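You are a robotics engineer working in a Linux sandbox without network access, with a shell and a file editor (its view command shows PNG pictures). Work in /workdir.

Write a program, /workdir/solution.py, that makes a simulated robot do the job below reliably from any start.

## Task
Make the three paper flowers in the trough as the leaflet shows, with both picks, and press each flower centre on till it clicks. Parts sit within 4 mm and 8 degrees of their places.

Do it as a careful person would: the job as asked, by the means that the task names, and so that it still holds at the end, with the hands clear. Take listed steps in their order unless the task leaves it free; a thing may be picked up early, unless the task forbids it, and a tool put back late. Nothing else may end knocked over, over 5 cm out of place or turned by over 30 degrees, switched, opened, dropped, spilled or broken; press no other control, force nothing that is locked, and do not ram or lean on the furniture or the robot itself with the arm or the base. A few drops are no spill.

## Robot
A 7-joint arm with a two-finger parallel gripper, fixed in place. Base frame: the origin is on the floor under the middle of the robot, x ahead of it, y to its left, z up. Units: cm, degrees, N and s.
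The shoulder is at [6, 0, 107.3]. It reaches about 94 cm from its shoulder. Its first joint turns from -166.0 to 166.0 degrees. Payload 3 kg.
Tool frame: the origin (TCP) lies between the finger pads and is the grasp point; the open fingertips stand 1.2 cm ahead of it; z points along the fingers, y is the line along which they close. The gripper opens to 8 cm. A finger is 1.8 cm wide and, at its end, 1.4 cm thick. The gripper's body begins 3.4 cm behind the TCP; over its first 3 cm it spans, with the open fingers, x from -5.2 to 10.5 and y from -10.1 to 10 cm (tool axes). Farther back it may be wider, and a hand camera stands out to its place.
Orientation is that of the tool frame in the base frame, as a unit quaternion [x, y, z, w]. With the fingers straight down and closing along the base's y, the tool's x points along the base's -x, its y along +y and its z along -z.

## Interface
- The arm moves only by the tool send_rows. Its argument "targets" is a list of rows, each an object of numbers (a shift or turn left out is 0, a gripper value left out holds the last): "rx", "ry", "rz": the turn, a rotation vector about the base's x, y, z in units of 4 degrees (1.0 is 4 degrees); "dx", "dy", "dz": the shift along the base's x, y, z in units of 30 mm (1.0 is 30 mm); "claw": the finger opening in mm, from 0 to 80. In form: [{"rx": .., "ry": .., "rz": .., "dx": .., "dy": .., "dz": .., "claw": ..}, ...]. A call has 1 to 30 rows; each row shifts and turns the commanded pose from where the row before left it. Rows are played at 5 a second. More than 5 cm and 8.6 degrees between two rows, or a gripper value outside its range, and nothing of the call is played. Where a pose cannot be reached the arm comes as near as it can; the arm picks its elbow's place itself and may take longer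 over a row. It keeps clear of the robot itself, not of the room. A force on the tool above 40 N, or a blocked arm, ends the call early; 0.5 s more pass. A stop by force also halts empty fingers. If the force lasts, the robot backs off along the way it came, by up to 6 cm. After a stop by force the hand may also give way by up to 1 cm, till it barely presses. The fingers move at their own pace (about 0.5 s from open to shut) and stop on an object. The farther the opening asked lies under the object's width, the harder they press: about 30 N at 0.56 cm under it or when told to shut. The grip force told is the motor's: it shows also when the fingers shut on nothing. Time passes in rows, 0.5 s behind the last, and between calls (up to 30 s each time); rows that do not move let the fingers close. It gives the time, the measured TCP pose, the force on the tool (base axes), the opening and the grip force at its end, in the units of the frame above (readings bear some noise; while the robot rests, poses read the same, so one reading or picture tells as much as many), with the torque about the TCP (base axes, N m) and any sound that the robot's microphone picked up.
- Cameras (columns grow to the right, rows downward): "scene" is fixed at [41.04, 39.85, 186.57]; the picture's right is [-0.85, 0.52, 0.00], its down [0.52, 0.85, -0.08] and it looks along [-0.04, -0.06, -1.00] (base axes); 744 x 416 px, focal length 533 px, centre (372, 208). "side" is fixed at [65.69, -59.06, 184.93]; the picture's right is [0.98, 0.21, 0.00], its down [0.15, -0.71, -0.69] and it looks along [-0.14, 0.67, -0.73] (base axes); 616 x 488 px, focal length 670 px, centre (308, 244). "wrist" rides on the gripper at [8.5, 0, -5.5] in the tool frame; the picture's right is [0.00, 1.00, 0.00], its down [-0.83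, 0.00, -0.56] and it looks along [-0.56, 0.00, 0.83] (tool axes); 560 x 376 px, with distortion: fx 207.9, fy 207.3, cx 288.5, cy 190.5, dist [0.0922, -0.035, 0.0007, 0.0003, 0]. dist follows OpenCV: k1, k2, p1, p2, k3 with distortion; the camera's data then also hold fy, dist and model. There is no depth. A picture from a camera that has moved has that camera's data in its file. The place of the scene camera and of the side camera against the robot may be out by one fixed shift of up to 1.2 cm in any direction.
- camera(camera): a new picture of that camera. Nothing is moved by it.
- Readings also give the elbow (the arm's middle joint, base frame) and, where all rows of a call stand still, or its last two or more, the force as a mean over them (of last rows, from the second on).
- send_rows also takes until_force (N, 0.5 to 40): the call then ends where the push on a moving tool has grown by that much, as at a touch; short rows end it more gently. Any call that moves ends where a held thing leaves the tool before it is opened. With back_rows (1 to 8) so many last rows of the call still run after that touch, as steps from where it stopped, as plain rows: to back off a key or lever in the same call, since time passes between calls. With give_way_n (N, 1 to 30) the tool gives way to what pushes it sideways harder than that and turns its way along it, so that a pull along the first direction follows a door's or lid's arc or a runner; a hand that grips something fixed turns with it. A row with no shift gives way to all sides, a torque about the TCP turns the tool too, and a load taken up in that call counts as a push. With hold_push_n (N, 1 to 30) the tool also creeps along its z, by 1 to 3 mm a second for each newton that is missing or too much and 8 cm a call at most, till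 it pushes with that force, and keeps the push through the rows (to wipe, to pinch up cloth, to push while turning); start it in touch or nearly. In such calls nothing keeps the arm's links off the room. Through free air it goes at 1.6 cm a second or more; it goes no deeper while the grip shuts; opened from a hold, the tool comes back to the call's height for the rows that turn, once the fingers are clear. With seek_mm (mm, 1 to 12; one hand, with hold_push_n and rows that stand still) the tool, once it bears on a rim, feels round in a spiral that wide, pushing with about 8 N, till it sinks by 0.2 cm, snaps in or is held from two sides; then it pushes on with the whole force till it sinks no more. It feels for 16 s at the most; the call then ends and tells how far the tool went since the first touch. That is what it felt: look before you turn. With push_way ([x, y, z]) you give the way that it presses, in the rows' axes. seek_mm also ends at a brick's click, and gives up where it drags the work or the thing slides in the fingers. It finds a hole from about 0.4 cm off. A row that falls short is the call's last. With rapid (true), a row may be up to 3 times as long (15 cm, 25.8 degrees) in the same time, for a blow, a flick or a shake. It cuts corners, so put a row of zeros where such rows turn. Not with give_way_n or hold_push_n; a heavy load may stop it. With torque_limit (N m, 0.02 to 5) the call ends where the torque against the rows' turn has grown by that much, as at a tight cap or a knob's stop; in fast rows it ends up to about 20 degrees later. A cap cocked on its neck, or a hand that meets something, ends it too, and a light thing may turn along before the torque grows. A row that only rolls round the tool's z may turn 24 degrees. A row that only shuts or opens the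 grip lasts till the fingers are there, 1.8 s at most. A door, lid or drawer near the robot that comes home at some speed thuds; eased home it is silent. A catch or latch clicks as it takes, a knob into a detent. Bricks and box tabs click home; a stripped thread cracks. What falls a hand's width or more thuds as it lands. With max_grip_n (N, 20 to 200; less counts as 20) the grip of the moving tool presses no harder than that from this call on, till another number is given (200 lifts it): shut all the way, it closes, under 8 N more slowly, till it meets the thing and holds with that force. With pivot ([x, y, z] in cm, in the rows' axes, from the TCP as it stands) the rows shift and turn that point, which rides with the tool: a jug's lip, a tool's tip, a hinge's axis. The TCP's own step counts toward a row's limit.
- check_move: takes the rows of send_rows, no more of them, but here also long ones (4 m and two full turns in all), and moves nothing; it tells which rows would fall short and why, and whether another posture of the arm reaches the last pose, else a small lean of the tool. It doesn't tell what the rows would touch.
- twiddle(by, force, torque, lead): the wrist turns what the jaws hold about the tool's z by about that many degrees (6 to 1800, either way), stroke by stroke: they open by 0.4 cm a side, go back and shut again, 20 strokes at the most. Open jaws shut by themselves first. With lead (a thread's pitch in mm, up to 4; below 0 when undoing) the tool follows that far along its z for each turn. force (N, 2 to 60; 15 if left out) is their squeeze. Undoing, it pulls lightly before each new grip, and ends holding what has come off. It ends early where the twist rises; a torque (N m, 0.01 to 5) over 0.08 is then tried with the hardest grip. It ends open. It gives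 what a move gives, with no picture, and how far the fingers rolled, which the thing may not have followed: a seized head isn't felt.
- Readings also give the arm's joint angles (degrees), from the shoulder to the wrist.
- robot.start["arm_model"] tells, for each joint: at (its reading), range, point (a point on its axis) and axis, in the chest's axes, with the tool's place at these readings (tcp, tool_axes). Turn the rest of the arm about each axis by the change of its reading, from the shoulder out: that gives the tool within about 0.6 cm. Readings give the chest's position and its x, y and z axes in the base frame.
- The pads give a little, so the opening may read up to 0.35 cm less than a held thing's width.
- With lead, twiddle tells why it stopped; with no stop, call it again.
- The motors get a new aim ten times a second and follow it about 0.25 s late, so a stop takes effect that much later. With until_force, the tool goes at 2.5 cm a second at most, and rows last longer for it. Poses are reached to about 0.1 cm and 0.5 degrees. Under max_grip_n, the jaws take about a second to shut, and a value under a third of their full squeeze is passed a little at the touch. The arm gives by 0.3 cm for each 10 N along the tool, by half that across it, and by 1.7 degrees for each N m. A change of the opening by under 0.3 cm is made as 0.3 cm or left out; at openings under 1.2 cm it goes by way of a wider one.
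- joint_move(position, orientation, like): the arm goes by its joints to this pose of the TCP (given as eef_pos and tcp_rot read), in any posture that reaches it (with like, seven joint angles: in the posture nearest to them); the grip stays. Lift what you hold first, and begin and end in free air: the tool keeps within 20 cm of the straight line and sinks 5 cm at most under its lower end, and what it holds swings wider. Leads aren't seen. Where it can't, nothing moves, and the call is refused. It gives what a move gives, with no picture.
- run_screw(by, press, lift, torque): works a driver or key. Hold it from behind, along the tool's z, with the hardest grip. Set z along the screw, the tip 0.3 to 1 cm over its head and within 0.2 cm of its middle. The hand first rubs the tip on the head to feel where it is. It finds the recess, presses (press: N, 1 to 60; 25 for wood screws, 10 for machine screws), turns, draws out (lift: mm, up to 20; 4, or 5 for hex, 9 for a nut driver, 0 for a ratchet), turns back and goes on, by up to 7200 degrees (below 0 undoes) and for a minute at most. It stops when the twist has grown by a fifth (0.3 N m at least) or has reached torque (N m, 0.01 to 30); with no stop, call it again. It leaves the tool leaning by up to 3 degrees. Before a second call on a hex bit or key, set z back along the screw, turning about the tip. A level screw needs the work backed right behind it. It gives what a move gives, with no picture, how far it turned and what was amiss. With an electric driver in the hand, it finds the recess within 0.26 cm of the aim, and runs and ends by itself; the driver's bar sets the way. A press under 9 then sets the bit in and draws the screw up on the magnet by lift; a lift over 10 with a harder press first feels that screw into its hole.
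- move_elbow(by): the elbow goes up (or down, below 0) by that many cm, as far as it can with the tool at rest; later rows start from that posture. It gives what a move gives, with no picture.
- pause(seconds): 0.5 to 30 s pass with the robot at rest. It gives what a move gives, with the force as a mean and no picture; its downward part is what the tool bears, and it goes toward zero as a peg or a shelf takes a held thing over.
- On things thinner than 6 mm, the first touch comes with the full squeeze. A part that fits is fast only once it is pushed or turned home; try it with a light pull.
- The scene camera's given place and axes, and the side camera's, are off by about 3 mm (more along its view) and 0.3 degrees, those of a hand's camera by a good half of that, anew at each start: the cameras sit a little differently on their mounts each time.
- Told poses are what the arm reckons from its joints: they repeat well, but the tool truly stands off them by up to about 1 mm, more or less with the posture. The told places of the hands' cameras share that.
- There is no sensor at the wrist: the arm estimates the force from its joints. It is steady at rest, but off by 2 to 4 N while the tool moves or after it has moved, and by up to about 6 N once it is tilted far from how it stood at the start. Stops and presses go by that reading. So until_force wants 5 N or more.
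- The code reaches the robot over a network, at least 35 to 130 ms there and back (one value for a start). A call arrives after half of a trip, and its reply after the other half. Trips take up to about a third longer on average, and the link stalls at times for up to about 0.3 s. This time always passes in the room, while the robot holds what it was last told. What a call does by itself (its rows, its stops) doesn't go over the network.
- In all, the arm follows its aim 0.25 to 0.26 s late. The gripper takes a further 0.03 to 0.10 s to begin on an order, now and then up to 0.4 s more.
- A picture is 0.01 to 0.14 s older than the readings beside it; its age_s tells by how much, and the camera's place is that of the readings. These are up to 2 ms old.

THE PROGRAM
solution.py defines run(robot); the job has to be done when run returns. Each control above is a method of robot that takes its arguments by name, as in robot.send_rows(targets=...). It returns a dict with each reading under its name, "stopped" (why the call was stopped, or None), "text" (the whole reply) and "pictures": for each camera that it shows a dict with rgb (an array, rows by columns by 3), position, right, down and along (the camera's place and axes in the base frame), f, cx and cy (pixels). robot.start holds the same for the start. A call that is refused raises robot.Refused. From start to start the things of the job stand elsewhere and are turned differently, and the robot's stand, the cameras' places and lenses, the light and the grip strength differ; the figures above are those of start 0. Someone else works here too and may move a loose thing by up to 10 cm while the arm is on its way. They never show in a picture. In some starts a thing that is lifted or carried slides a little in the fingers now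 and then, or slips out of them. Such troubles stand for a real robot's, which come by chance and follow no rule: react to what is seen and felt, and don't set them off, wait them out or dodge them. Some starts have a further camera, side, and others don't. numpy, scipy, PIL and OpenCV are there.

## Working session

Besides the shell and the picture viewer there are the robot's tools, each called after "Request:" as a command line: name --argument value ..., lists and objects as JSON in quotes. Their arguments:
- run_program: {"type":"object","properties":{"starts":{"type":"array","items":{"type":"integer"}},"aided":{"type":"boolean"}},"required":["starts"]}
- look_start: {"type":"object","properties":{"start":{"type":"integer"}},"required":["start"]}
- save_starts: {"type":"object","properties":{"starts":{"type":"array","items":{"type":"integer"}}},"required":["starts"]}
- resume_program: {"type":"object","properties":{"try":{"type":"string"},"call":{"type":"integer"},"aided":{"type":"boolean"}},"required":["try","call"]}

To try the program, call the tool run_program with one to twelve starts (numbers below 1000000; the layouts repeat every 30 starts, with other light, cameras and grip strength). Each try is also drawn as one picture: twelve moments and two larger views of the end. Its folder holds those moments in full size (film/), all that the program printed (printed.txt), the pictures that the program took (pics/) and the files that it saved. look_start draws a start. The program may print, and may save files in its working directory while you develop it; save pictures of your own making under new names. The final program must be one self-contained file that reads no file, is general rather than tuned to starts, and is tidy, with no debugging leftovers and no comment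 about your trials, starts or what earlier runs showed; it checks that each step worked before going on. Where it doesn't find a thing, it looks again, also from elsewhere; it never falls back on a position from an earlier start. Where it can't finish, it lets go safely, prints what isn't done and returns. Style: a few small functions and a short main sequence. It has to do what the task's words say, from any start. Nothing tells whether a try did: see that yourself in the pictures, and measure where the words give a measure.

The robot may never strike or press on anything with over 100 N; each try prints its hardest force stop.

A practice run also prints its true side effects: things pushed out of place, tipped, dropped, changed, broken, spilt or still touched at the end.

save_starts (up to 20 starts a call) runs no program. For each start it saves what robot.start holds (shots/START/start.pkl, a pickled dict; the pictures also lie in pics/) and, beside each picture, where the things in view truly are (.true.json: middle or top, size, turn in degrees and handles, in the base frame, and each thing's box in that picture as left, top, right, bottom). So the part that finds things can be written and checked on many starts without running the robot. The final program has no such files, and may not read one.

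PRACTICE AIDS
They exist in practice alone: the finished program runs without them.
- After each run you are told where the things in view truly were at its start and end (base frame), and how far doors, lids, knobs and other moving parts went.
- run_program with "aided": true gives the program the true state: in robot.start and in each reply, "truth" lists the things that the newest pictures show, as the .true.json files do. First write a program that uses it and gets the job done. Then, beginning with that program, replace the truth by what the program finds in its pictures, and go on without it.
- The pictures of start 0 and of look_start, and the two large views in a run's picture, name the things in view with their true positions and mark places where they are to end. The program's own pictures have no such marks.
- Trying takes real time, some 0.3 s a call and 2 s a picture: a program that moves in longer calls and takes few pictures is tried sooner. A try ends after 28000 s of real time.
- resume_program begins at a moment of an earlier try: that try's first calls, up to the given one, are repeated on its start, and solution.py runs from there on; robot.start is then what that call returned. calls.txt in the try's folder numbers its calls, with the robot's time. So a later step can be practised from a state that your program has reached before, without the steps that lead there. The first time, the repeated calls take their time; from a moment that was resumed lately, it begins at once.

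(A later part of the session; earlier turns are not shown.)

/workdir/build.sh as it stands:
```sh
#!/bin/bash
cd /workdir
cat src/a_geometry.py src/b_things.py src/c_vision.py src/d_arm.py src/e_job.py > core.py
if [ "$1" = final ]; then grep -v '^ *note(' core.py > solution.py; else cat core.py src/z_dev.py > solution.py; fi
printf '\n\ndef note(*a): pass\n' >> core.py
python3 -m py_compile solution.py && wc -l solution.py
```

```bash
cd /workdir && sed -n 1,330p src/e_job.py
```

```text
# ---------------------------------------------------------------- the job

def vantage(point, height, swing=0.0):
    """An upright hand at this height, with the point in the clear part of the camera's picture."""
    heading = bearing(point[:3] - SHOULDER) + swing
    position = carry(shift(*point[:2]) @ turn(z=heading), [8.5 - 0.45 * (height + 5.5 - TABLE), 0, height])
    out = position[:2] - SHOULDER[:2]
    reach = np.clip(norm(out), 32, 75)
    return hand_at([*(SHOULDER[:2] + out * reach / norm(out)), max(height, 82 + norm(out) - reach)], heading)


def has_slipped(before, after):
    """Tells whether two poses of a part in the hand differ by more than a measurement does."""
    return norm((after - before)[:3, 3]) > 0.2 or norm(turn_of(after @ inv(before))) > 6


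class Job:
    """What is known about the table, and the steps that change it."""

    def __init__(self, robot):
        self.robot, self.arm = robot, Arm(robot)
        self.trough, self.leaflet, self.racks = make_trough(), make_leaflet(), make_racks()
        self.rack_tray, self.peg_tray = make_tray(), make_tray()
        self.parts = make_parts(self.trough)
        self.done = []
        self.held = self.hold = self.first_hold = self.origin = None

    # ---- keeping clear

    def obstacles(self, near, without=()):
        things = [self.trough, self.leaflet, self.racks, self.rack_tray, self.peg_tray] + self.parts
        boxes = [carry(thing.pose, thing.solid) for thing in things if thing.local is not None and thing not in without]
        pegs = carry(self.peg_tray.pose, PEGS[:0 if self.peg_tray in without else None])
        pegs = pegs[norm(pegs.mean(1)[:, :2] - near[:2], axis=1) > 1.2]
        boxes = np.vstack(boxes + [pegs, [box((-300, 300), (-300, 300), (0, TABLE))]])
        return boxes[norm(near[:2].clip(boxes.min(1)[:, :2], boxes.max(1)[:, :2]) - near[:2], axis=1) < 25]

    def is_free(self, poses, margin):
        """Tells whether the open hand, with what it holds, keeps that far from everything in these poses."""
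        body = bounds(hand_shape(8))
        body = np.r_[body, carry(self.hold, self.held.solid)] if self.held else body
        return all(clearance(carry(pose, body), self.obstacles(pose[:3, 3])) > margin for pose in poses)

    def travel(self, pose, gap=None):
        """Goes up, across above everything, and down to the pose."""
        arm = self.arm
        hang = 1.2 if self.held is None else max(self.hold[2, 3], 1.2)
        if norm((pose - arm.aim)[:2, 3]) + norm(turn_of(pose @ inv(arm.aim))) / 5 > 0.5:
            for height in OVER_ALL + hang + np.arange(0, 16, 3):
                start, end = (raised(stop, max(height - stop[2, 3], 0)) for stop in (arm.aim, pose))
                if self.is_free(path(start, end), 0.8):
                    break
            if start[2, 3] > arm.aim[2, 3] + 0.2:
                arm.go(start)
            arm.go(end, gap)
        if not np.allclose(arm.aim, pose, atol=0.01):
            arm.go(pose, gap)

    def keep_low(self, goal):
        """Carries a part toward the goal without rising, as far as the way is free. So it has less far to fall."""
        start = end = self.arm.aim
        for pose in path(start, raised(goal, (start - goal)[2, 3]), 2):
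            if strain(pose) > strain(start) + 1 or not self.is_free([raised(pose, z) for z in (0, 4, 8)], 1):
                break
            end = pose
        if norm((end - start)[:3, 3]) > 2:
            self.arm.go(end)

    def beside(self, hand):
        """A pose to one side of this one, as low as is safe: a picture from each of the two tells depth."""
        for height, y in itertools.product(range(0, 16, 2), (7, -7, 4, -4)):
            pose, over = raised(hand @ shift(y=y), height), raised(hand, height)
            if self.is_free(path(pose, over) + [pose, raised(pose, 4)], 1) and self.arm.reaches(pose):
                break
        return pose, over

    def easiest(self, hands, gap, without, limit=12.0, slack=0.0, load=(), move=None):
        """Of these poses of the hand, the one that is easiest to reach from above: (cost, pose)."""
        best, body = (limit, None), np.array([*bounds(hand_shape(gap)), *load])
        for cost, hand in sorted(((max(strain(h), strain(raised(h, 15))), h) for h in hands), key=lambda c: c[0]):
            if cost < best[0]:
                stops = [hand] if move is None else [hand, move @ hand]
                swept = np.vstack([carry(raised(stop, z), body) for stop in stops for z in (slack, 2, 4, 7)])
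                room = clearance(swept, self.obstacles(hand[:3, 3], without))
                cost += max(1.2 - room, 0) + 40 * max(0.2 - room, 0)
                if cost < best[0] and room > 0.05 and self.arm.reaches(hand):
                    best = cost, hand
        return best if best[1] is not None else (np.inf, None)

    def plan_release(self, part, hold, slack=0.0):
        """The hand's pose for letting the part go. Leaves and rings may slide the last of the way down the stem."""
        if tilt_of(hold) < (155 if part.kind == 'centre' else 120):
            return np.inf, None
        seat, plans = level(part.base.pose @ part.seat), []
        drops = {'leaves': np.arange(max(part.depth - 4.4, 0), part.depth - 1.3, 0.7), 'ring': (0, 0.6)}
        for k, drop in enumerate(drops.get(part.kind, [0])):
            hands = [raised(seat, drop) @ spin @ inv(hold) for spin in part.spins()]
            cost, hand = self.easiest(hands, part.width + 0.8, (part, part.base.host and part.base), slack=slack)
            plans.append((cost + k * (2 if part.kind == 'ring' else 0.5), hand))
        return min(plans, key=lambda plan: plan[0])

    def plan_set_down(self, part, hold):
        """The hand's pose for putting a part on a free spot of the racks' tray, from where it is easy to take.

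        A stem or a pick is laid so that a leaning hand can take it. The others are set as upright as can be.
        """
        def error(lean):
            tilt = tilt_of(hand_at((0, 0, 0), 0, lean) @ hold)
            return abs(tilt - 90) if laid else max(tilt - 10, 0)

        laid = part.base is self.trough
        lean = min(range(-43, 23), key=lambda lean: error(lean) + 0.1 * abs(lean))
        corners = np.vstack([*carry(hold, np.vstack(part.pieces)), hand_shape(0)[0]])
        height = 0.7 - carry(hand_at((0, 0, 0), 0, lean), corners)[:, 2].min()
        spots = carry(self.racks.pose, [(x, y, height) for x in (-6, 0, 6) for y in (5, 10)])
        hands = [hand_at(spot, heading, lean) for spot in spots for heading in range(0, 360, 24)]
        if laid:
            hands = [hand for hand in hands if strain(hand_at(hand[:3, 3], bearing((hand @ hold)[:3, 2]), -43)) < 3]
        cost, hand = self.easiest(hands, part.width + 0.8, (part,), load=carry(hold, part.solid))
        return cost + 10 + 0.2 * min(max(error(lean) - 10, 0), 30), hand

    def plan_grasp(self, part):
        """The hand's pose in the part's frame with which both taking and placing it are easiest: (cost, pose)."""
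        best, slack = (35.0, None), 0.5 * (tilt_of(part.pose) > 50)
        for extra, hands in part.grasps():
            cost, hand = self.easiest(hands, part.width + 0.8, (part,), min(best[0] - extra - 0.3, 16), slack)
            if hand is not None:
                placing = self.plan_release(part, inv(hand) @ part.pose)[0]
                if placing == np.inf and part.kind in WHEN_LYING:
                    placing = self.plan_set_down(part, inv(hand) @ part.pose)[0]
                best = min(best, (extra + cost + placing, hand), key=lambda plan: plan[0])
        note('plan', part, best)
        return (np.inf, None) if best[1] is None else (best[0], inv(part.pose) @ best[1])

    # ---- finding things

    def look_at(self, point, height, swing=0.0):
        poses = [vantage(point, z, swing) for z in range(height, 126, 2)]
        free = (pose for pose in poses if self.is_free([pose, raised(pose, 4), raised(pose, 8)], 1))
        self.travel(next(free, poses[-1]), None if self.held else 8)
        return self.arm.look()

    def mask(self, view, things):
        """The pixels that these things cover, as far as it is known where they are."""
        covered = [view.silhouette(thing.solid, thing.pose) for thing in things if thing.local is not None]
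        return grown(np.any(covered + [view.hidden], axis=0), 1)

    def read_table(self, view):
        """Finds both trays and the trough in one picture; tells whether all are there."""
        trays = sorted(find_trays(view), key=lambda pose: -max(self.rack_match(view, pose)[0], 0))
        if len(trays) != 2:
            return False
        for tray, pose in zip((self.rack_tray, self.peg_tray), trays):
            tray.put(pose)
            tray.home = pose[:3, 3]
        middle, trays = (trays[0] + trays[1])[:3, 3] / 2, [(self.rack_tray.pieces, pose) for pose in trays]
        ignore = np.any([view.silhouette(*tray) for tray in trays], axis=0)
        rests = [shift(z=TABLE) @ turn(z=angle) for angle in range(0, 360, 15)]
        score, pose = find(view, self.trough, rests, middle, 25, FLAT, ignore)
        if score < 0.12:
            return False
        self.trough.put(pose)
        note('table', self, view)
        return True

    def rack_match(self, view, tray):
        return max((slide(view, self.racks, tray @ turn(z=angle), 1) for angle in (0, 180)), key=lambda match: match[0])

    def survey(self):
        """Looks over the table, which lies under the scene camera, from high up."""
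        scene = self.robot.start['pictures']['scene']
        middle = np.array(scene['position']) + np.multiply(scene['along'], scene['position'][2] - TABLE)
        for reach, swing, height in (38, 0, 113), (38, 0, 122), (48, 0, 120), (40, 15, 120), (40, -15, 120):
            heading = bearing(middle - SHOULDER) + swing
            pose = hand_at(carry(shift(*SHOULDER[:2]) @ turn(z=heading), (reach, 0, height)), heading)
            self.arm.swing_to(pose)
            self.arm.go(pose, 8)
            error, share = mount_error(self.arm.look(), self.arm.gap)
            self.arm.mount_error += error * (share > 0.5)
            if self.read_table(self.arm.look()):
                self.find_leaflet()
                return self.find_trough()
        raise Trouble('the trays and the trough were not all found')

    def find_leaflet(self):
        """It stands behind the trays, and the hand has to keep clear of it."""
        middle = (self.rack_tray.pose + self.peg_tray.pose)[:3, 3] / 2
        away = bearing(middle - SHOULDER)
        point = middle + carry(turn(z=away), (20, 0, 0))
        rests = [shift(z=TABLE) @ turn(z=away - angle) @ turn(x=59.3) for angle in range(50, 131, 8)]
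        for height, swing in (104, 0), (106, -30), (106, 30), (112, 0):
            view = self.look_at(point, height, swing)
            ignore = self.mask(view, [self.trough, self.racks])
            score, pose = find(view, self.leaflet, rests, point, 30, FLAT, ignore)
            note('leaflet', self, view, score, pose)
            if score > 0.45:
                return self.leaflet.put(pose)
        raise Trouble('the leaflet was not found')

    def find_trough(self):
        """Looks at the trough from close by. Once its holes are filled, it is taken to face the same way as before."""
        trough = self.trough
        for height, swing in (97, 0), (104, 0), (100, 35), (100, -35):
            view = self.look_at(trough.pose[:3, 3], height, swing)
            angles = range(-60, 61, 12) if self.done else range(0, 360, 15)
            rests = [placed_at(trough.pose @ turn(z=angle), [0, 0, TABLE]) for angle in angles]
            rough = find(view, trough, rests, trough.pose[:3, 3], 18, FLAT, self.mask(view, [self.leaflet]))[1]
            fits = [fit(trough, pose @ shift(x) @ turn(z=flip), [view], FLAT) for pose in (trough.pose, rough)
                    for x in (-1, 0, 1) for flip in ((0,) if self.done else (0, 180)) if pose is not None]
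            score, pose = max(((merit(view, trough, *result), result[0]) for result in fits), key=lambda m: m[0])
            note('trough', self, view, score, pose)
            if score > 0.25 - 0.008 * len(self.done):
                return trough.put(level(pose))
        raise Trouble('the trough was not found')

    def find_in_racks(self, swing):
        """Sees which picks and stems stand where in the racks."""
        view = self.look_at(self.rack_tray.pose[:3, 3], 101, swing)
        trays = [pose for pose in find_trays(view) if norm((pose - self.rack_tray.pose)[:3, 3]) < 20]
        pose, share = fit(self.racks, self.rack_match(view, (trays + [self.rack_tray.pose])[0])[1], [view], FLAT)
        note('racks', self, view, share, pose)
        if share < 0.5:
            raise Trouble('the racks were not found')
        self.racks.put(level(pose))
        self.rack_tray.put(level(pose))
        for part in self.loose(*self.racks.places):
            matches = [slide(view, part, self.racks.pose @ place, 0.2) for place in self.racks.places[part.kind]]
            k = np.argmax([score for score, _ in matches])
            note('found', part, view, matches[k][0], matches[k][1])
            part.put(self.racks.pose @ self.racks.places[part.kind][k] if matches[k][0] > 0.12 else None)
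        return view

    def find_on_pegs(self, swing):
        """Sees where the leaves and the petal rings are."""
        view = self.look_at(self.peg_tray.pose[:3, 3], 98, swing)
        for pose in find_trays(view):
            if norm((pose - self.peg_tray.pose)[:3, 3]) < 20:
                self.peg_tray.put(pose)
        ignore = ~view.silhouette(self.peg_tray.pieces, raised(self.peg_tray.pose, 0.5))
        ignore = ~grown(~ignore, 4) | self.mask(view, [self.trough] + self.done)
        for part in self.loose('leaves', 'ring'):
            rests = [shift(z=PEG_TOP) @ turn(z=angle) for angle in range(0, 360 // part.turns, 12)]
            score, pose = find(view, part, rests, self.peg_tray.pose[:3, 3], 22, FLAT, ignore)
            note('found', part, view, score, pose)
            part.put(level(pose) if score > 0.3 else None)
            ignore |= self.mask(view, [part]) if part.kind == 'leaves' else False

    def find_astray(self, part, point, masked):
        """Looks for a part that stands or lies free near this point, from above and then from close by."""
        def views_of(place, height):
            views = [self.look_at(place, height, swing) for swing in (-35, 35)]
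            return [view.hiding(self.mask(view, masked)) for view in views]

        views = views_of(point, 95)
        for other in self.loose('centre') if part.kind == 'centre' else [part]:
            score, pose = locate(other, views, point, 22)
            note('found', other, views[0], score, pose)
            if score > (0.1 if other is part else 0.3):
                other.put(pose)
        if part.local is not None:
            middle = carry(part.pose, part.middle)
            views = views_of(middle, 83)
            rests = sum(part.rests(), []) if part.kind == 'centre' else [part.pose @ turn(x) for x in (0, 180)]
            poses = [part.pose] + [shift(*(middle - carry(rest, part.middle))) @ rest for rest in rests]
            tilt = 1 if part.kind == 'centre' else 10
            pose, share = best_fit(part, poses, views, (0.5, 0.5, 0.5, tilt, tilt, 10), 1, frame=shift(*middle))
            note('close', part, views[-1], share, pose)
            part.put_loose(pose) if share > 0.5 else part.put(None)

    def loose(self, *kinds):
        return [part for part in self.parts if part.kind in (kinds or [part.kind]) and part not in self.done]

    def search(self, part, at_home):
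        """Looks for the part where the kit keeps it, and failing that all over the table."""
        part.put(None)
        for swing in (0, 35) if at_home else ():
            self.find_on_pegs(swing) if part.kind in ('leaves', 'ring') else self.find_in_racks(swing)
            if part.local is not None and part.kind != 'centre':
                return
            if part.kind == 'centre':
                break
        racks, trough, pegs = (thing.pose[:3, 3] for thing in (self.racks, self.trough, self.peg_tray))
        start = racks if part.last_place is None else part.last_place
        points = [(racks + trough) / 2, trough, (pegs + trough) / 2, pegs]
        points += list(carry(self.racks.pose, [(x, y, 0) for x in (-11, 11) for y in (-15, 9)]))
        masked = [self.leaflet] + self.done + [twin for twin in self.parts if twin.name == part.name and twin is not part]
        for more in [self.trough, self.racks], []:
            for point in sorted([start] + points, key=lambda point: norm(point - start)):
                self.find_astray(part, point, masked + more)
                if part.local is not None:
                    return
        raise Trouble(f'the {part.name} was not found')

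    # ---- taking and placing

    def grip(self, part, grasp):
        """Looks at the part from the side and from just above, goes down to it and closes the jaws."""
        arm, views, lying = self.arm, [], tilt_of(part.pose) > 50
        hand, above = raised(part.pose @ grasp, 4), -9 if lying else {'pick': 2.5, 'stem': 5.2}.get(part.kind, -9)
        aside, over = self.beside(hand)
        self.travel(aside, part.width + 0.8 + 1.5 * (part.kind in ('stem', 'leaves')))
        for stops in (), (over, hand):
            for stop in stops:
                arm.go(stop)
            views.append(arm.look())
            pose, share = fit(part, part.pose, views, (0.4, 0.4, 0.2 if stops else 0.01, 1, 1, 5), above=above)
            note('close', part, views[-1], share, pose)
            if share < 0.35 or seen_share(views[-1], part, pose, above) < 0.25:
                part.put(None)
                raise Trouble(f'the {part.name} is no longer where it was')
            part.put_loose(pose)
        hand = part.pose @ grasp
        arm.go(raised(hand, 2), part.width + 0.8)
        arm.go(raised(hand, 0.5 * lying), step=1, until_force=12)
        arm.settle(raised(hand, 0.5 * lying))
        if lying:
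            arm.play(path(arm.aim, hand, 0.08), until_force=5)
        if part.kind == 'ring':
            self.pinch(part)
        else:
            arm.jaws(part.width - 1.2, 30 if part.kind == 'centre' else 20)

    def pinch(self, ring):
        """Closes on the petal tips a little farther each time, until they are felt. A hard grip would crack them."""
        arm, gap = self.arm, ring.width - 0.06
        for k in range(12):
            arm.jaws(gap)
            force = arm.reply['gripper_force']
            arm.jaws(max(arm.gap, gap - 0.18))
            if force + arm.reply['gripper_force'] > 0.9:
```

```bash
cd /workdir && sed -n '331,$p' src/e_job.py; cat src/z_dev.py
```

```text
                return
            gap = np.clip(arm.gap - 0.06, gap - 0.03, gap)
            arm.jaws(ring.width + 0.5 + 0.13 * (k % 4))
        raise Trouble(f'the {ring.name} was not felt')

    def draw_tray(self, part, limit):
        """Draws the part's tray a little from its place, by the rim, if that brings the grasp's cost under limit."""
        tray = min(self.rack_tray, self.peg_tray, key=lambda tray: norm((tray.pose - part.pose)[:3, 3]))
        arm, start = self.arm, tray.pose
        riders = {thing: thing.pose for thing in [tray, self.racks] + self.loose() if thing.local is not None
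                  and not thing.host and (abs(inv(start) @ thing.pose)[:2, 3] < (13, 15)).all()}
        hands = [start @ spin @ hand_at((x, 15.2, 1.75), heading)
                 for spin in tray.spins() for x in (0, -7, 7) for heading in (0, 180)]
        hand = self.easiest(hands, 2.2, [tray])[1]
        for angle in (180, 140, -140, 90, -90) if hand is not None else ():
            place = tray.home + carry(turn(z=bearing(tray.home - SHOULDER) + angle), (3.8, 0, 0))
            move = shift(*(place - start[:3, 3])[:2])
            for thing, pose in riders.items():
                thing.put(move @ pose)
            room = clearance(carry(raised(tray.pose, 0.5), tray.solid), self.obstacles(place, riders))
            note('draw', angle, round(room, 1))
            if room > 0.3 and self.easiest([move @ hand], 2.2, riders)[0] < 12 and self.plan_grasp(part)[0] < limit:
                self.travel(raised(hand, 1), 2.2)
                arm.play(path(arm.aim, raised(hand, -0.3), 0.1), until_force=5)
                arm.play([raised(arm.aim, 0.1)])
                arm.jaws(0)
                arm.go(move @ arm.aim, step=0.4)
                arm.jaws(2.2)
                arm.go(raised(arm.aim, 4), step=1)
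                return True
        for thing, pose in riders.items():
            thing.put(pose)
        return False

    def push_leaflet(self, part):
        """Pushes the leaflet back a little, at its foot, if the hand can then get at the part."""
        arm, start = self.arm, self.leaflet.pose
        back, side = bearing(start[:3, 1]), carry(inv(start), part.pose[:3, 3])[0]
        hands = [hand_at(carry(start, (x * np.sign(side), 1.5, 1.8)), back + heading, lean)
                 for x in (16, 13, 10) for heading, lean in ((0, 12), (0, 22), (180, -35))]
        hand, move = self.easiest(hands, 0, ())[1], shift(*carry(turn(z=back), (4, 0, 0)))
        self.leaflet.put(move @ start)
        if hand is None or self.plan_grasp(part)[1] is None:
            self.leaflet.put(start)
            return False
        self.travel(raised(hand, 2), 0)
        arm.go(hand, step=1, until_force=12)
        arm.play(path(arm.aim, move @ hand, 0.3), until_force=15)
        arm.go(raised(hand, 2), step=1)
        self.find_leaflet()
        return True

    def drag(self, part):
        """Draws a part that the jaws cannot get round to a better spot, with the shut fingertips pressed on it."""
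        arm, start, core = self.arm, part.pose, carry(part.pose, part.pieces[0])
        top, around = (*core.mean(0)[:2], core[:, 2].max()), self.obstacles(core[0], [part])
        hands = [hand_at(top, heading, lean) @ shift(-0.92 * np.sign(lean), y, -1.15)
                 for heading in range(0, 360, 10) for lean in (0, 12, 22, -25, -35, -43) for y in (0, 0.6, -0.6)]
        moves = [shift(*carry(turn(z=angle), (way, 0, 0))) for way in (4, 2.5) for angle in range(0, 360, 30)]
        sweeps = [[carry(shift(*t * move[:3, 3]) @ raised(start, 0.6), part.solid) for t in (0.5, 1)] for move in moves]
        for k in np.argsort([-clearance(np.vstack(sweep), around[:-1]) for sweep in sweeps])[:12]:
            part.put(moves[k] @ start)
            hand = self.easiest(hands, 0, [part], 16, move=moves[k])[1]
            if hand is not None and self.plan_grasp(part)[1] is not None:
                self.travel(raised(hand, 3), 0)
                arm.settle(raised(hand, 0.5))
                arm.play(path(arm.aim, raised(hand, -0.7), 0.08), until_force=5)
                arm.play([raised(arm.aim, -0.15)])
                arm.play(path(arm.aim, moves[k] @ arm.aim, 0.3), until_force=12)
                part.taken = True
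                return arm.go(raised(arm.aim, 4), step=1)
        part.put(start)
        raise Trouble(f'no room to take the {part.name}')

    def take(self, part, grasp):
        """Grips the part and sees how it sits in the hand, while its height is still known; then lifts it."""
        arm = self.arm
        self.grip(part, grasp)
        self.held, self.hold, self.origin = part, inv(arm.pose) @ part.pose, arm.aim
        self.hold[1, 3], part.taken = inv(grasp)[1, 3], True
        part.put(None)
        hold, share = best_fit(part, [shift(x) @ self.hold for x in (0, 0.3, -0.3)], [arm.look().from_tool()],
                               (0.1, 0.04, 0.005, 1, 0.3, 3), 0.6, frame=np.eye(4), reaches=CLOSE,
                               above=2.5 if part.base is self.trough else -9)
        note('rest', part, share, hold, self.hold)
        self.hold = self.first_hold = hold if share > 0.6 else self.hold
        if arm.gap < part.width - 0.7:
            raise Trouble(f'the jaws missed the {part.name}')
        arm.go(raised(arm.aim, 3.7), step=0.8)

    def see_held(self, view):
        """Measures how the part sits in the hand, where it may slide down or swivel between the pads."""
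        part, pads = self.held, shift(z=0.6)
        swivels = (0,) if part.kind == 'centre' else (0, 10, -10, 20, -20)
        holds = [shift(z=z) @ pads @ turn(x, y) @ inv(pads) @ self.first_hold for z in (0, 0.3, 0.6, -0.3)
                 for y in swivels for x in ((0, 8, -8, 16, -16) if part.kind == 'pick' else (0,))]
        hold, share = best_fit(part, holds, [view.from_tool()], (0.005, 0.04, 0.2, 2, 3 if any(swivels) else 0.3, 3),
                               0.6, 0.15, frame=pads, reaches=CLOSE)
        note('held', part, view, share, hold, self.hold)
        if share < 0.4 or self.arm.gap < max(part.width - 0.7, 0.3):
            raise Trouble(f'the {part.name} is not in the hand')
        self.hold = hold
        if has_slipped(self.first_hold, hold):
            self.first_hold = hold

    def see_base(self, part, views):
        """Measures where the trough is, and how the stem that takes the part leans; tells whether both were seen."""
        poses = [view.tool @ self.hold if self.held else part.pose for view in views]
        views = [view.hiding(view.silhouette(part.pieces, pose)) for view, pose in zip(views, poses)]
        covers = [np.any([view.silhouette(p.pieces, p.pose) for p in self.done] + [view.hidden], 0) for view in views]
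        bare = [view.hiding(cover) for view, cover in zip(views, covers)]
        pose = raised(self.trough.pose, TABLE - self.trough.pose[2, 3])
        pose = fit(self.trough, pose, bare, (0.3, 0.3, 0.005, 0.1, 0.1, 2), reaches=(8, 5, 3))[0]
        pose, share = fit(self.trough, pose, bare, (0.1, 0.1, 0.1, 0.1, 0.1, 1), reaches=(2, 1.5))
        note('base', self.trough, views[-1], share, pose)
        if share < 0.4 or seen_share(bare[-1], self.trough, pose) < 0.3:
            return False
        self.trough.put(level(pose))
        return self.see_stem(part.base, views) if part.base.host else True

    def see_stem(self, stem, views):
        """Measures how a stem leans in its hole, by its bare end or by its top ring, whichever is clearer."""
        upright, worn = self.trough.pose @ stem.seat, [part for part in self.done if part.base is stem]
        bare = max([4] + [part.seat[2, 3] + part.size[2] for part in worn]) - 0.2
        fits = [fit(stem, upright, views, (0.02, 0.02, 0.01, 1.5, 1.5, 0.01), above=bare, reaches=CLOSE)]
        for ring in worn[1:][-1:]:
            guide = Thing(ring.name, ring.colours, [carry(ring.local, piece) for piece in ring.pieces], 1)
            fits.append(fit(guide, upright, views, (0.02, 0.02, 0.1, 1.5, 1.5, 4), reaches=CLOSE))
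        pose, share = max(fits, key=lambda result: result[1])
        note('stem', stem, views[-1], share, pose)
        stem.put(upright @ turn(*turn_of(inv(upright) @ pose)[:2]), self.trough)
        return share > 0.25

    def mouth(self, part):
        """The part's pose where it begins to go into the trough or onto its stem."""
        return placed_at(self.trough.pose @ part.seat, carry(part.base.pose @ part.seat, (0, 0, part.depth)))

    def line_up(self, part, release, gap):
        """Brings the held part to gap above its place, by looks from the side and from above; gives the way down."""
        arm = self.arm
        self.keep_low(release)
        spin = level(inv(level(part.base.pose @ part.seat)) @ release @ self.hold)
        spin = placed_at(spin, np.zeros(3))
        way = gap + self.mouth(part)[2, 3] - (release @ self.hold)[2, 3]
        for _ in range(3):
            above = raised(self.mouth(part) @ spin, gap) @ inv(self.hold)
            aside = raised(above, max(OVER_ALL - self.mouth(part)[2, 3] - gap, 0)) @ shift(y=6)
            aside = min(aside, aside @ shift(y=-12), key=lambda pose: norm(pose[:3, 3] - SHOULDER))
            self.travel(aside if tilt_of(aside) > 150 else vantage(self.trough.pose[:3, 3], 98))
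            views = [arm.look()]
            self.see_held(views[0])
            if self.see_base(part, views):
                break
            self.find_trough()
        else:
            raise Trouble(f'the place of the {part.name} was not seen')
        self.travel(raised(self.mouth(part) @ spin, gap) @ inv(self.hold))
        arm.settle(arm.aim)
        for _ in range(5):
            views[1:] = [arm.look()]
            self.see_held(views[1])
            if not self.see_base(part, views):
                raise Trouble(f'the place of the {part.name} was lost from sight')
            now, goal = views[1].tool @ self.hold, raised(self.mouth(part) @ spin, gap)
            miss, twist = (goal - now)[:3, 3], turn_of(goal @ inv(now))
            note('miss', miss, twist)
            if norm(miss[:2]) < 0.04 and norm(twist) < 2:
                break
            arm.settle((goal @ inv(now) if norm(twist) > 2 else shift(*miss)) @ arm.aim)
        else:
            miss[:] = 0
        return shift(*miss) @ arm.aim, way

    def put_in(self, part, release, offset):
        """Lowers the part into its place and lets go. The offset is along the camera's view, which shows it least."""
        arm = self.arm
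        gap = 2.5 if part.kind == 'ring' else 1.0
        start, way = self.line_up(part, release, gap)
        arm.clicked = False
        start = shift(*carry(turn(z=heading_of(start)), (offset, 0, 0))) @ start
        if offset:
            arm.settle(start)
        if part.kind == 'ring':
            hold = self.hold
            arm.go(raised(start, -gap - 0.4), step=0.4)
            self.see_held(arm.look())
            if has_slipped(hold, self.hold):
                raise Trouble(f'the {part.name} did not go on')
            arm.go(raised(start, 0.1 - way), step=0.4)
        elif not arm.play(path(arm.aim, raised(start, -way), 0.4), until_force=6):
            if start[2, 3] - arm.pose[2, 3] < min(way - 0.4, 2.5):
                arm.go(start, step=1)
                raise Trouble(f'the {part.name} did not go in')
            arm.play([raised(arm.aim, 0.2)])
        self.let_go(part)
        part.put(part.base.pose @ part.seat, part.base)

    def set_down(self, part):
        """Puts the part on a free spot, to take it anew."""
        hand = self.plan_set_down(part, self.hold)[1]
        if hand is None:
            raise Trouble(f'no room to place the {part.name}')
        self.keep_low(hand)
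        self.travel(raised(hand, 2))
        self.arm.play(path(self.arm.aim, hand, 0.3), until_force=6)
        part.put(self.arm.pose @ self.hold)
        self.let_go(part)

    def let_go(self, part):
        """Opens the jaws and lifts the hand. A petal may cling to a pad, so they open wide from a ring if they can."""
        arm, self.held = self.arm, None
        arm.jaws(part.width + 0.8)
        for gap in part.width + np.array((2.4, 1.6) if part.kind == 'ring' else ()):
            if self.easiest([arm.aim], gap, (part, part.base), 99, 0.25)[1] is not None:
                arm.jaws(gap)
                break
        arm.go(raised(arm.aim, 3), step=1)

    def press_home(self, part):
        """Presses a centre on with the shut fingertips. In a grip it would slide, and they would meet the petals."""
        arm, top = self.arm, carry(part.pose, (0, 0, part.size[2] + 1.5))
        hands = [hand_at(top, heading, lean) for heading in range(0, 360, 15) for lean in (0, 10)]
        hand = self.easiest(hands, 0, (part, part.base))[1]
        if hand is None:
            raise Trouble(f'no room to press the {part.name}')
        self.travel(raised(hand, 2))
        arm.go(raised(hand, 2), 0)
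        arm.settle(hand)
        while not arm.clicked and arm.reply['contact_force'][2] < 33 and hand[2, 3] - arm.pose[2, 3] < 1:
            arm.play([raised(arm.aim, -0.3)])
        arm.play(path(arm.aim, raised(hand, 2), 0.5))
        if not arm.clicked:
            raise Trouble(f'the {part.name} did not click')

    def measure(self, part):
        """Looks at a part that has been set, and notes how far it is turned; gives its height over its seat."""
        results, above = [], 2.5 if part.base is self.trough else -9
        for swing in 0, 40, -40:
            view = self.look_at(part.pose[:3, 3], 93, swing)
            self.see_base(part, [view])
            if part.kind == 'leaves':
                view = view.hiding(view.silhouette(part.base.pieces[1:], part.base.pose))
            seat, spins = part.base.pose @ part.seat, (0, 12, -12, 24, -24) if part.turns else (0,)
            poses = [seat @ shift(z=z) @ turn(z=spin) for spin in spins for z in np.arange(0, part.depth, 0.6)]
            pose, share = best_fit(part, poses, [view], (0.05, 0.05, 0.2, 2, 2, 6), 0.6, above=above)
            note('check', part, view, share, pose)
            if share > (0.35 if swing else 0.45):
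                height = (pose - seat)[2, 3]
                results.append((share + 0.15 * (height < 0.3), pose, seat, height))
                if height < 0.3:
                    break
        if not results:
            part.put(None)
            raise Trouble(f'the {part.name} is not in its place')
        _, pose, seat, height = max(results, key=lambda result: result[0])
        period = 360 / (part.turns or 1e9)
        part.angle = (bearing((inv(seat) @ pose)[:2, 0]) + period / 2) % period - period / 2
        part.put(pose if height > 0.3 else level(seat) @ turn(z=part.angle), part.base)
        return height

    def flower_angle(self, stem):
        """How far a flower is turned as a whole. Its large ring shows how it has turned since the last look."""
        leaves, large, small = [part for part in self.done if part.base is stem]
        before = large.angle
        self.measure(large)
        for part in leaves, small:
            part.angle += large.angle - before
        return (max(leaves.angle, large.angle, small.angle) + min(leaves.angle, large.angle, small.angle)) / 2

    def turn_back(self, part, angle):
        """Turns a part on its seat. Leaves are turned by their stem, which is loose in the trough."""
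        handle = part.base if part.kind == 'leaves' else part
        grips = [spin @ handle.grip @ hand_at((0, 0, 0), side) for spin in handle.spins() for side in (90, -90)]
        hand = self.easiest([level(handle.pose) @ grip for grip in grips], handle.width + 0.8, (part, part.base))[1]
        self.grip(handle, inv(level(handle.pose)) @ hand)
        axis = shift(*carry(handle.pose, (0, 0, handle.grip[2, 3])))
        self.arm.play([axis @ turn(z=a) @ inv(axis) @ self.arm.aim for a in np.linspace(0, angle, 8)])
        self.let_go(handle)

    def check(self, part):
        """Sees that the part sits in its place, and straightens it. Pressing a centre on may turn its flower."""
        for _ in range(4):
            height = self.measure(part)
            if height > 0.3:
                raise Trouble(f'the {part.name} is not down')
            angle = self.flower_angle(part.base) if part.kind == 'centre' else part.angle
            note('sits', part.name, round(height, 2), round(angle, 1))
            if abs(angle) < {'pick': 90, 'ring': 4}.get(part.kind, 2.5):
                return
            self.turn_back(part, -angle)
        print(f'Not done well: the {part.name} may be turned')

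    def recover(self):
        """After a step went wrong: keeps the part if it is seen in the hand, and otherwise opens the jaws."""
        part = self.held
        if part:
            try:
                self.see_held(self.arm.look())
            except Trouble:
                self.let_go(part)
        self.arm.go(raised(self.arm.aim, max(OVER_ALL + 4 - self.arm.aim[2, 3], 1)), step=1.5)

    def mount(self, part):
        """One step of the leaflet."""
        offsets = itertools.cycle((0, 0, 0.15, -0.15, 0.3, -0.3))
        for attempt in range(9):
            try:
                if not self.held:
                    if not part.host:
                        self.search(part, attempt % 3 < 2 and not part.taken)
                    cost, grasp = self.plan_grasp(part)
                    if cost > 10 + 25 * part.taken and self.draw_tray(part, cost - 4):
                        continue
                    if grasp is None:
                        self.push_leaflet(part) or self.drag(part)
                        continue
                    self.take(part, grasp)
                release = self.plan_release(part, self.hold, 0.25)[1]
                if release is None:
                    self.set_down(part)
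                    continue
                self.put_in(part, release, next(offsets))
                if part.kind == 'centre' and not self.arm.clicked:
                    self.press_home(part)
                self.check(part)
                break
            except Trouble as trouble:
                print(f'Trying again: {trouble}')
                note('TROUBLE', trouble)
                self.recover()
        else:
            raise Trouble(f'the {part.name} could not be set')
        self.done.append(part)
        if part.base is self.trough:
            marks = self.trough.marks
            marks.pop(np.argmin([norm(mark.mean(0)[:2] - part.seat[:2, 3]) for mark in marks]))

    def withdraw(self):
        """Takes a held part back to where it came from, and lifts the hand clear."""
        if self.held:
            self.travel(raised(self.origin, 4))
            self.arm.play(path(self.arm.aim, self.origin, 0.5), until_force=6)
            self.let_go(self.held)
        self.arm.go(raised(self.arm.aim, max(102 - self.arm.aim[2, 3], 0)))


def run(robot):
    job = Job(robot)
    try:
        job.survey()
        for part in job.parts:
            job.mount(part)
    except (Trouble, robot.Refused) as trouble:
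        print(f'Not done ({trouble}):', ', '.join(part.name for part in job.parts if part not in job.done))
    try:
        job.withdraw()
    except (Trouble, robot.Refused) as trouble:
        print(f'The hand may not be clear: {trouble}')


# ---- development only
import time, pickle
np.set_printoptions(suppress=True, linewidth=200, precision=2)
LOG = open('log.txt', 'w'); STATE = dict(n=0, calls=0, pics=0, job=None, truth=[])
def say(*a): print(*a, file=LOG, flush=True)
def brief(p): return 'None' if p is None else f'{p[:3, 3]} yaw {bearing(p[:3, 0]):.1f} tilt {tilt_of(p):.1f}'
def picture(name, view, items, crop=True):
    im = cv2.resize(np.uint8((view.rgb * 200).clip(0, 255))[..., ::-1], None, fx=2, fy=2, interpolation=cv2.INTER_CUBIC).copy()
    for thing, pose in items:
        if pose is None: continue
        for pcs in [thing.pieces] + ([thing.marks] if thing.marks else []):
            for u in view.project(outline(view, pcs, pose, -9)[0]) * 2 + .5: cv2.circle(im, (int(round(u[0])), int(round(u[1]))), 0, (0, 0, 255), -1)
    cv2.imwrite(f"d{STATE['pics']:03d}_{name}.jpg", im, [cv2.IMWRITE_JPEG_QUALITY, 88])
def truth_of(thing, pose):
    key = {'ring': 'petal', 'leaves': 'leaf', 'racks': 'zz'}.get(thing.name.split()[-1], thing.name.split()[-1])
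    if pose is None: return ''
    mid = carry(pose, thing.middle)
    c = [t for t in STATE['truth'] if key in t['name']]
    if not c: return ''
    t = min(c, key=lambda t: norm(np.array(t['centre']) - mid))
    if norm(np.array(t['centre']) - mid) > 3: return ''
    k = 360 / thing.turns if thing.turns else 1e-6
    return f"| err {mid - t['centre']} yaw {(bearing(pose[:3, 0]) - t['yaw'] + k / 2) % k - k / 2:.1f} true tilt {t['tilt']}"
def note(what, *a):
    if what == 'rows':
        arm, n, gap, opt = a; r = arm.reply
        extra = [l[:110] for l in r['text'].split('\n') if not l.startswith(('clock', 'eef', 'tcp', 'contact', 'torque', 'finger_gap', 'gripper_f', 'joint', 'elbow', 'chest', 'mean'))]
        say(f"    #{STATE['calls']} t{r['clock']:.0f} n{n} {arm.pose[:3, 3]} h{heading_of(arm.pose):.0f} e{(arm.pose - arm.aim)[:3, 3]} F{r['contact_force']} gap {r['finger_gap']} {r['gripper_force']}", *extra)
    elif what == 'look': pass
    elif what == 'tray':
        if a[0] < .7: say('tray', f'{a[0]:.2f}', brief(a[1]))
    elif what == 'plan': say(f"#{STATE['calls']} PLAN", a[0].name, f'{a[1][0]:.2f}', None if a[1][1] is None else f'heading {heading_of(a[1][1]):.0f} lean {180 - tilt_of(a[1][1]):.0f}')
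    elif what == 'table':
        j, v = a; T = [j.trough, j.rack_tray, j.peg_tray]
        picture('table', v, [(t, t.pose) for t in T]); say('table', *[brief(t.pose) for t in T], j.arm.mount_error)
    elif what in ('trough', 'racks', 'leaflet'):
        j, v, s, p = a; t = getattr(j, what); say(f" p{STATE['pics']}", what, f'{s:.2f}', brief(p), truth_of(t, p))
        if what != 'racks' or s < .6: picture(what, v, [(t, p)])
    elif what in ('found', 'close', 'base', 'stem', 'check'):
        t, v, s, p = a; say(f" p{STATE['pics']}", what, t.name, f'{s:.2f}', brief(p), truth_of(t, p))
        j = STATE['job']
        if what in ('base', 'stem'): picture('place', v.hiding(v.hidden & False), [(t, p)] + ([(j.trough, j.trough.pose)] if what == 'stem' else []) + [(j.held, v.tool @ j.hold)] * (j.held is not None))
        elif what != 'found' or t.kind == 'centre': picture(what + '_' + t.name.replace(' ', '_'), v, [(t, p)])
    elif what == 'rest': say(f" p{STATE['pics']}", 'rest', a[0].name, f'{a[1]:.2f}', a[2][:3, 3], 'change', (a[2] - a[3])[:3, 3], truth_of(a[0], STATE['job'].arm.pose @ a[2]))
    elif what == 'held':
        t, v, s, h, old = a; say(f" p{STATE['pics']}", 'held', t.name, f'{s:.2f}', h[:3, 3], 'change', (h - old)[:3, 3], turn_of(h @ inv(old)), truth_of(t, v.tool @ h))
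        picture('held', v, [(t, v.tool @ h)])
    else: say(what, *a)
class Spy:
    def __init__(s, robot): s.r, s.start, s.Refused = robot, robot.start, robot.Refused
    def __getattr__(s, name):
        def call(**k):
            r = getattr(s.r, name)(**k); STATE['calls'] += 1; STATE['pics'] += name == 'camera'
            if r.get('truth'): STATE['truth'] = r['truth']
            return r
        return call
real_run, real_init = run, Job.__init__
def init(s, robot): real_init(s, robot); STATE['job'] = s
Job.__init__ = init
def run(robot):
    t = time.process_time()
    real_run(Spy(robot))
    print('calls', STATE['calls'], 'pics', STATE['pics'], 'cpu', round(time.process_time() - t), 'done', len(STATE['job'].done))
```

```bash
cd /workdir && ./build.sh && cat tmp/e_drop2.py && cat lg.sh st.py tmp/fails.py ed.py
```

```text
1386 solution.py

def real_run(robot):
    job = Job(robot); arm = job.arm
    rng = np.random.default_rng(int(abs(arm.pose[0,3])*1000 + abs(arm.pose[1,3])*100) + SEED)
    plan = dict(left=None); real_play = Arm.play
    def play(s, poses, gap=None, **o):
        if job.held is None or plan['left'] is None or not np.any([norm((p - s.aim)[:3, 3]) > 0.5 for p in poses]): return real_play(s, poses, gap, **o)
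        if plan['left'] >= len(poses):
            plan['left'] -= len(poses); return real_play(s, poses, gap, **o)
        k = plan['left']; plan['left'] = None
        if k and not real_play(s, poses[:k], gap, **o): return False
        say('DROP', job.held.name, s.aim[:3, 3], '#', STATE['calls'], 'p', STATE['pics']); plan['did'] = s.aim[2, 3]
        w = job.held.width
        ok = real_play(s, poses[k:k + 2], w + 0.6, **o); real_play(s, [s.aim], w + 0.6); real_play(s, [s.aim], max(w - 1.2, 0))
        return ok and (real_play(s, poses[k + 2:], None, **o) if poses[k + 2:] else True)
    Arm.play = play
    job.survey(); bad = []; out = []
    for part in job.parts:
        if part.base in bad or part.kind == 'leaves' and any(b.kind == 'leaves' for b in bad if b in job.parts): continue
        plan.update(left=int(rng.integers(3, 22)) if rng.random() < CHANCE.get(part.kind) else None, did=None)
        c = STATE['calls']
        try: job.mount(part); res = 'ok'
        except (Trouble, robot.Refused) as e:
            res = 'FAILED'; say('FAILED', part.name, e); bad += [part] + [part.base] * (part.base is not job.trough); plan['left'] = None
            try: job.withdraw()
            except Trouble: break
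        if plan['did'] or res != 'ok': out.append(f"{part.name} {plan['did'] or 0:.0f} {res} {STATE['calls'] - c}")
    job.withdraw(); print('; '.join(out))
real_print = print
def print(*a, **k):
    if not str(a[0]).startswith('Trying'): real_print(*a, **k)
SEED, CHANCE = 0, dict(pick=.35, stem=.3, leaves=.35, ring=.35, centre=.45)
#!/bin/bash
# usage: lg.sh rundir [pattern]  : non-motion lines, plus motion lines that carry a message
grep -vE '^    #.*gap [0-9.]+ [0-9.]+$' runs/$1/log.txt | grep -E "${2:-.}" | cut -c1-${3:-170}
"""Summary of runs from their logs."""
import sys, glob, re, numpy as np
num = lambda s: np.array([float(x) for x in s.split()])
for d in sorted(sum([glob.glob('runs/' + a + '*') for a in sys.argv[1:]], [])):
    L = open(d + '/log.txt').read().split('\n')
    print(d, '|', ' '.join(l[5:].replace(' ', '_', 1) + ';' for l in L if l.startswith('sits') and (abs(float(l.split()[-1])) > 3 or abs(float(l.split()[-2])) > 0.2)))
    n = 0
    for l in L:
        m = re.search(r' held .*change \[([^\]]*)\] \[([^\]]*)\]', l)
        if 'crack' in l or 'thud' in l or 'left the tool' in l or l.startswith('TROUBLE') or (m and (abs(num(m.group(1))[2]) > 0.15 or abs(num(m.group(2))).max() > 3.5)):
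            n += 1
            if n < 9: print('   ', re.sub(r' +', ' ', re.sub(r'e\[.*gap|; the commanded.*', '', l.strip()))[:135])
import sys,glob,re,itertools
for d in sorted(glob.glob(f'runs/{sys.argv[1]}_*')):
    L=open(d+'/log.txt').read().split('\n')
    drops=[i for i,l in enumerate(L) if l.startswith('DROP')]
    for i,l in enumerate(L):
        if l.startswith('FAILED'):
            j=max([k for k in drops if k<i] or [0]); print(d[5:],L[j][:80],'lines',j,i)
            ev=[]
            for x in L[j:i]:
                if x.startswith('TROUBLE'): ev.append('T:'+x[8:].replace('the ','')[:40])
                elif 'PLAN' in x: ev.append('P'+' '.join(x.split()[-5:]).split(' ',0)[0].replace('heading ','h').replace(' lean ','l') if 'None' not in x else 'P-')
            print('    ',' | '.join(k+('*%d'%n if n>1 else '') for k,n in ((k,len(list(g))) for k,g in itertools.groupby(ev)))[:420])
            c=[x for x in L[j:i] if ' close ' in x or ' found ' in x and ' '.join(L[j].split()[1:3]) in x and 'None' not in x]
            for x in c[:1]+c[-1:]: print('      ',x[:140])
def sub(f, a, b, n=1):
    f = f if '/' in f else {'a': 'src/a_geometry.py', 'b': 'src/b_things.py', 'c': 'src/c_vision.py', 'd': 'src/d_arm.py', 'e': 'src/e_job.py', 'z': 'src/z_dev.py'}[f]
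    s = open(f).read(); assert s.count(a) >= 1, (f, a); open(f, 'w').write(s.replace(a, b) if n == 0 else s.replace(a, b, n))
def between(f, a, b, new):
    f = f if '/' in f else {'a': 'src/a_geometry.py', 'b': 'src/b_things.py', 'c': 'src/c_vision.py', 'd': 'src/d_arm.py', 'e': 'src/e_job.py', 'z': 'src/z_dev.py'}[f]
    s = open(f).read(); i = s.index(a); j = s.index(b, i + 1) if b else len(s); open(f, 'w').write(s[:i] + new + s[j:])
```

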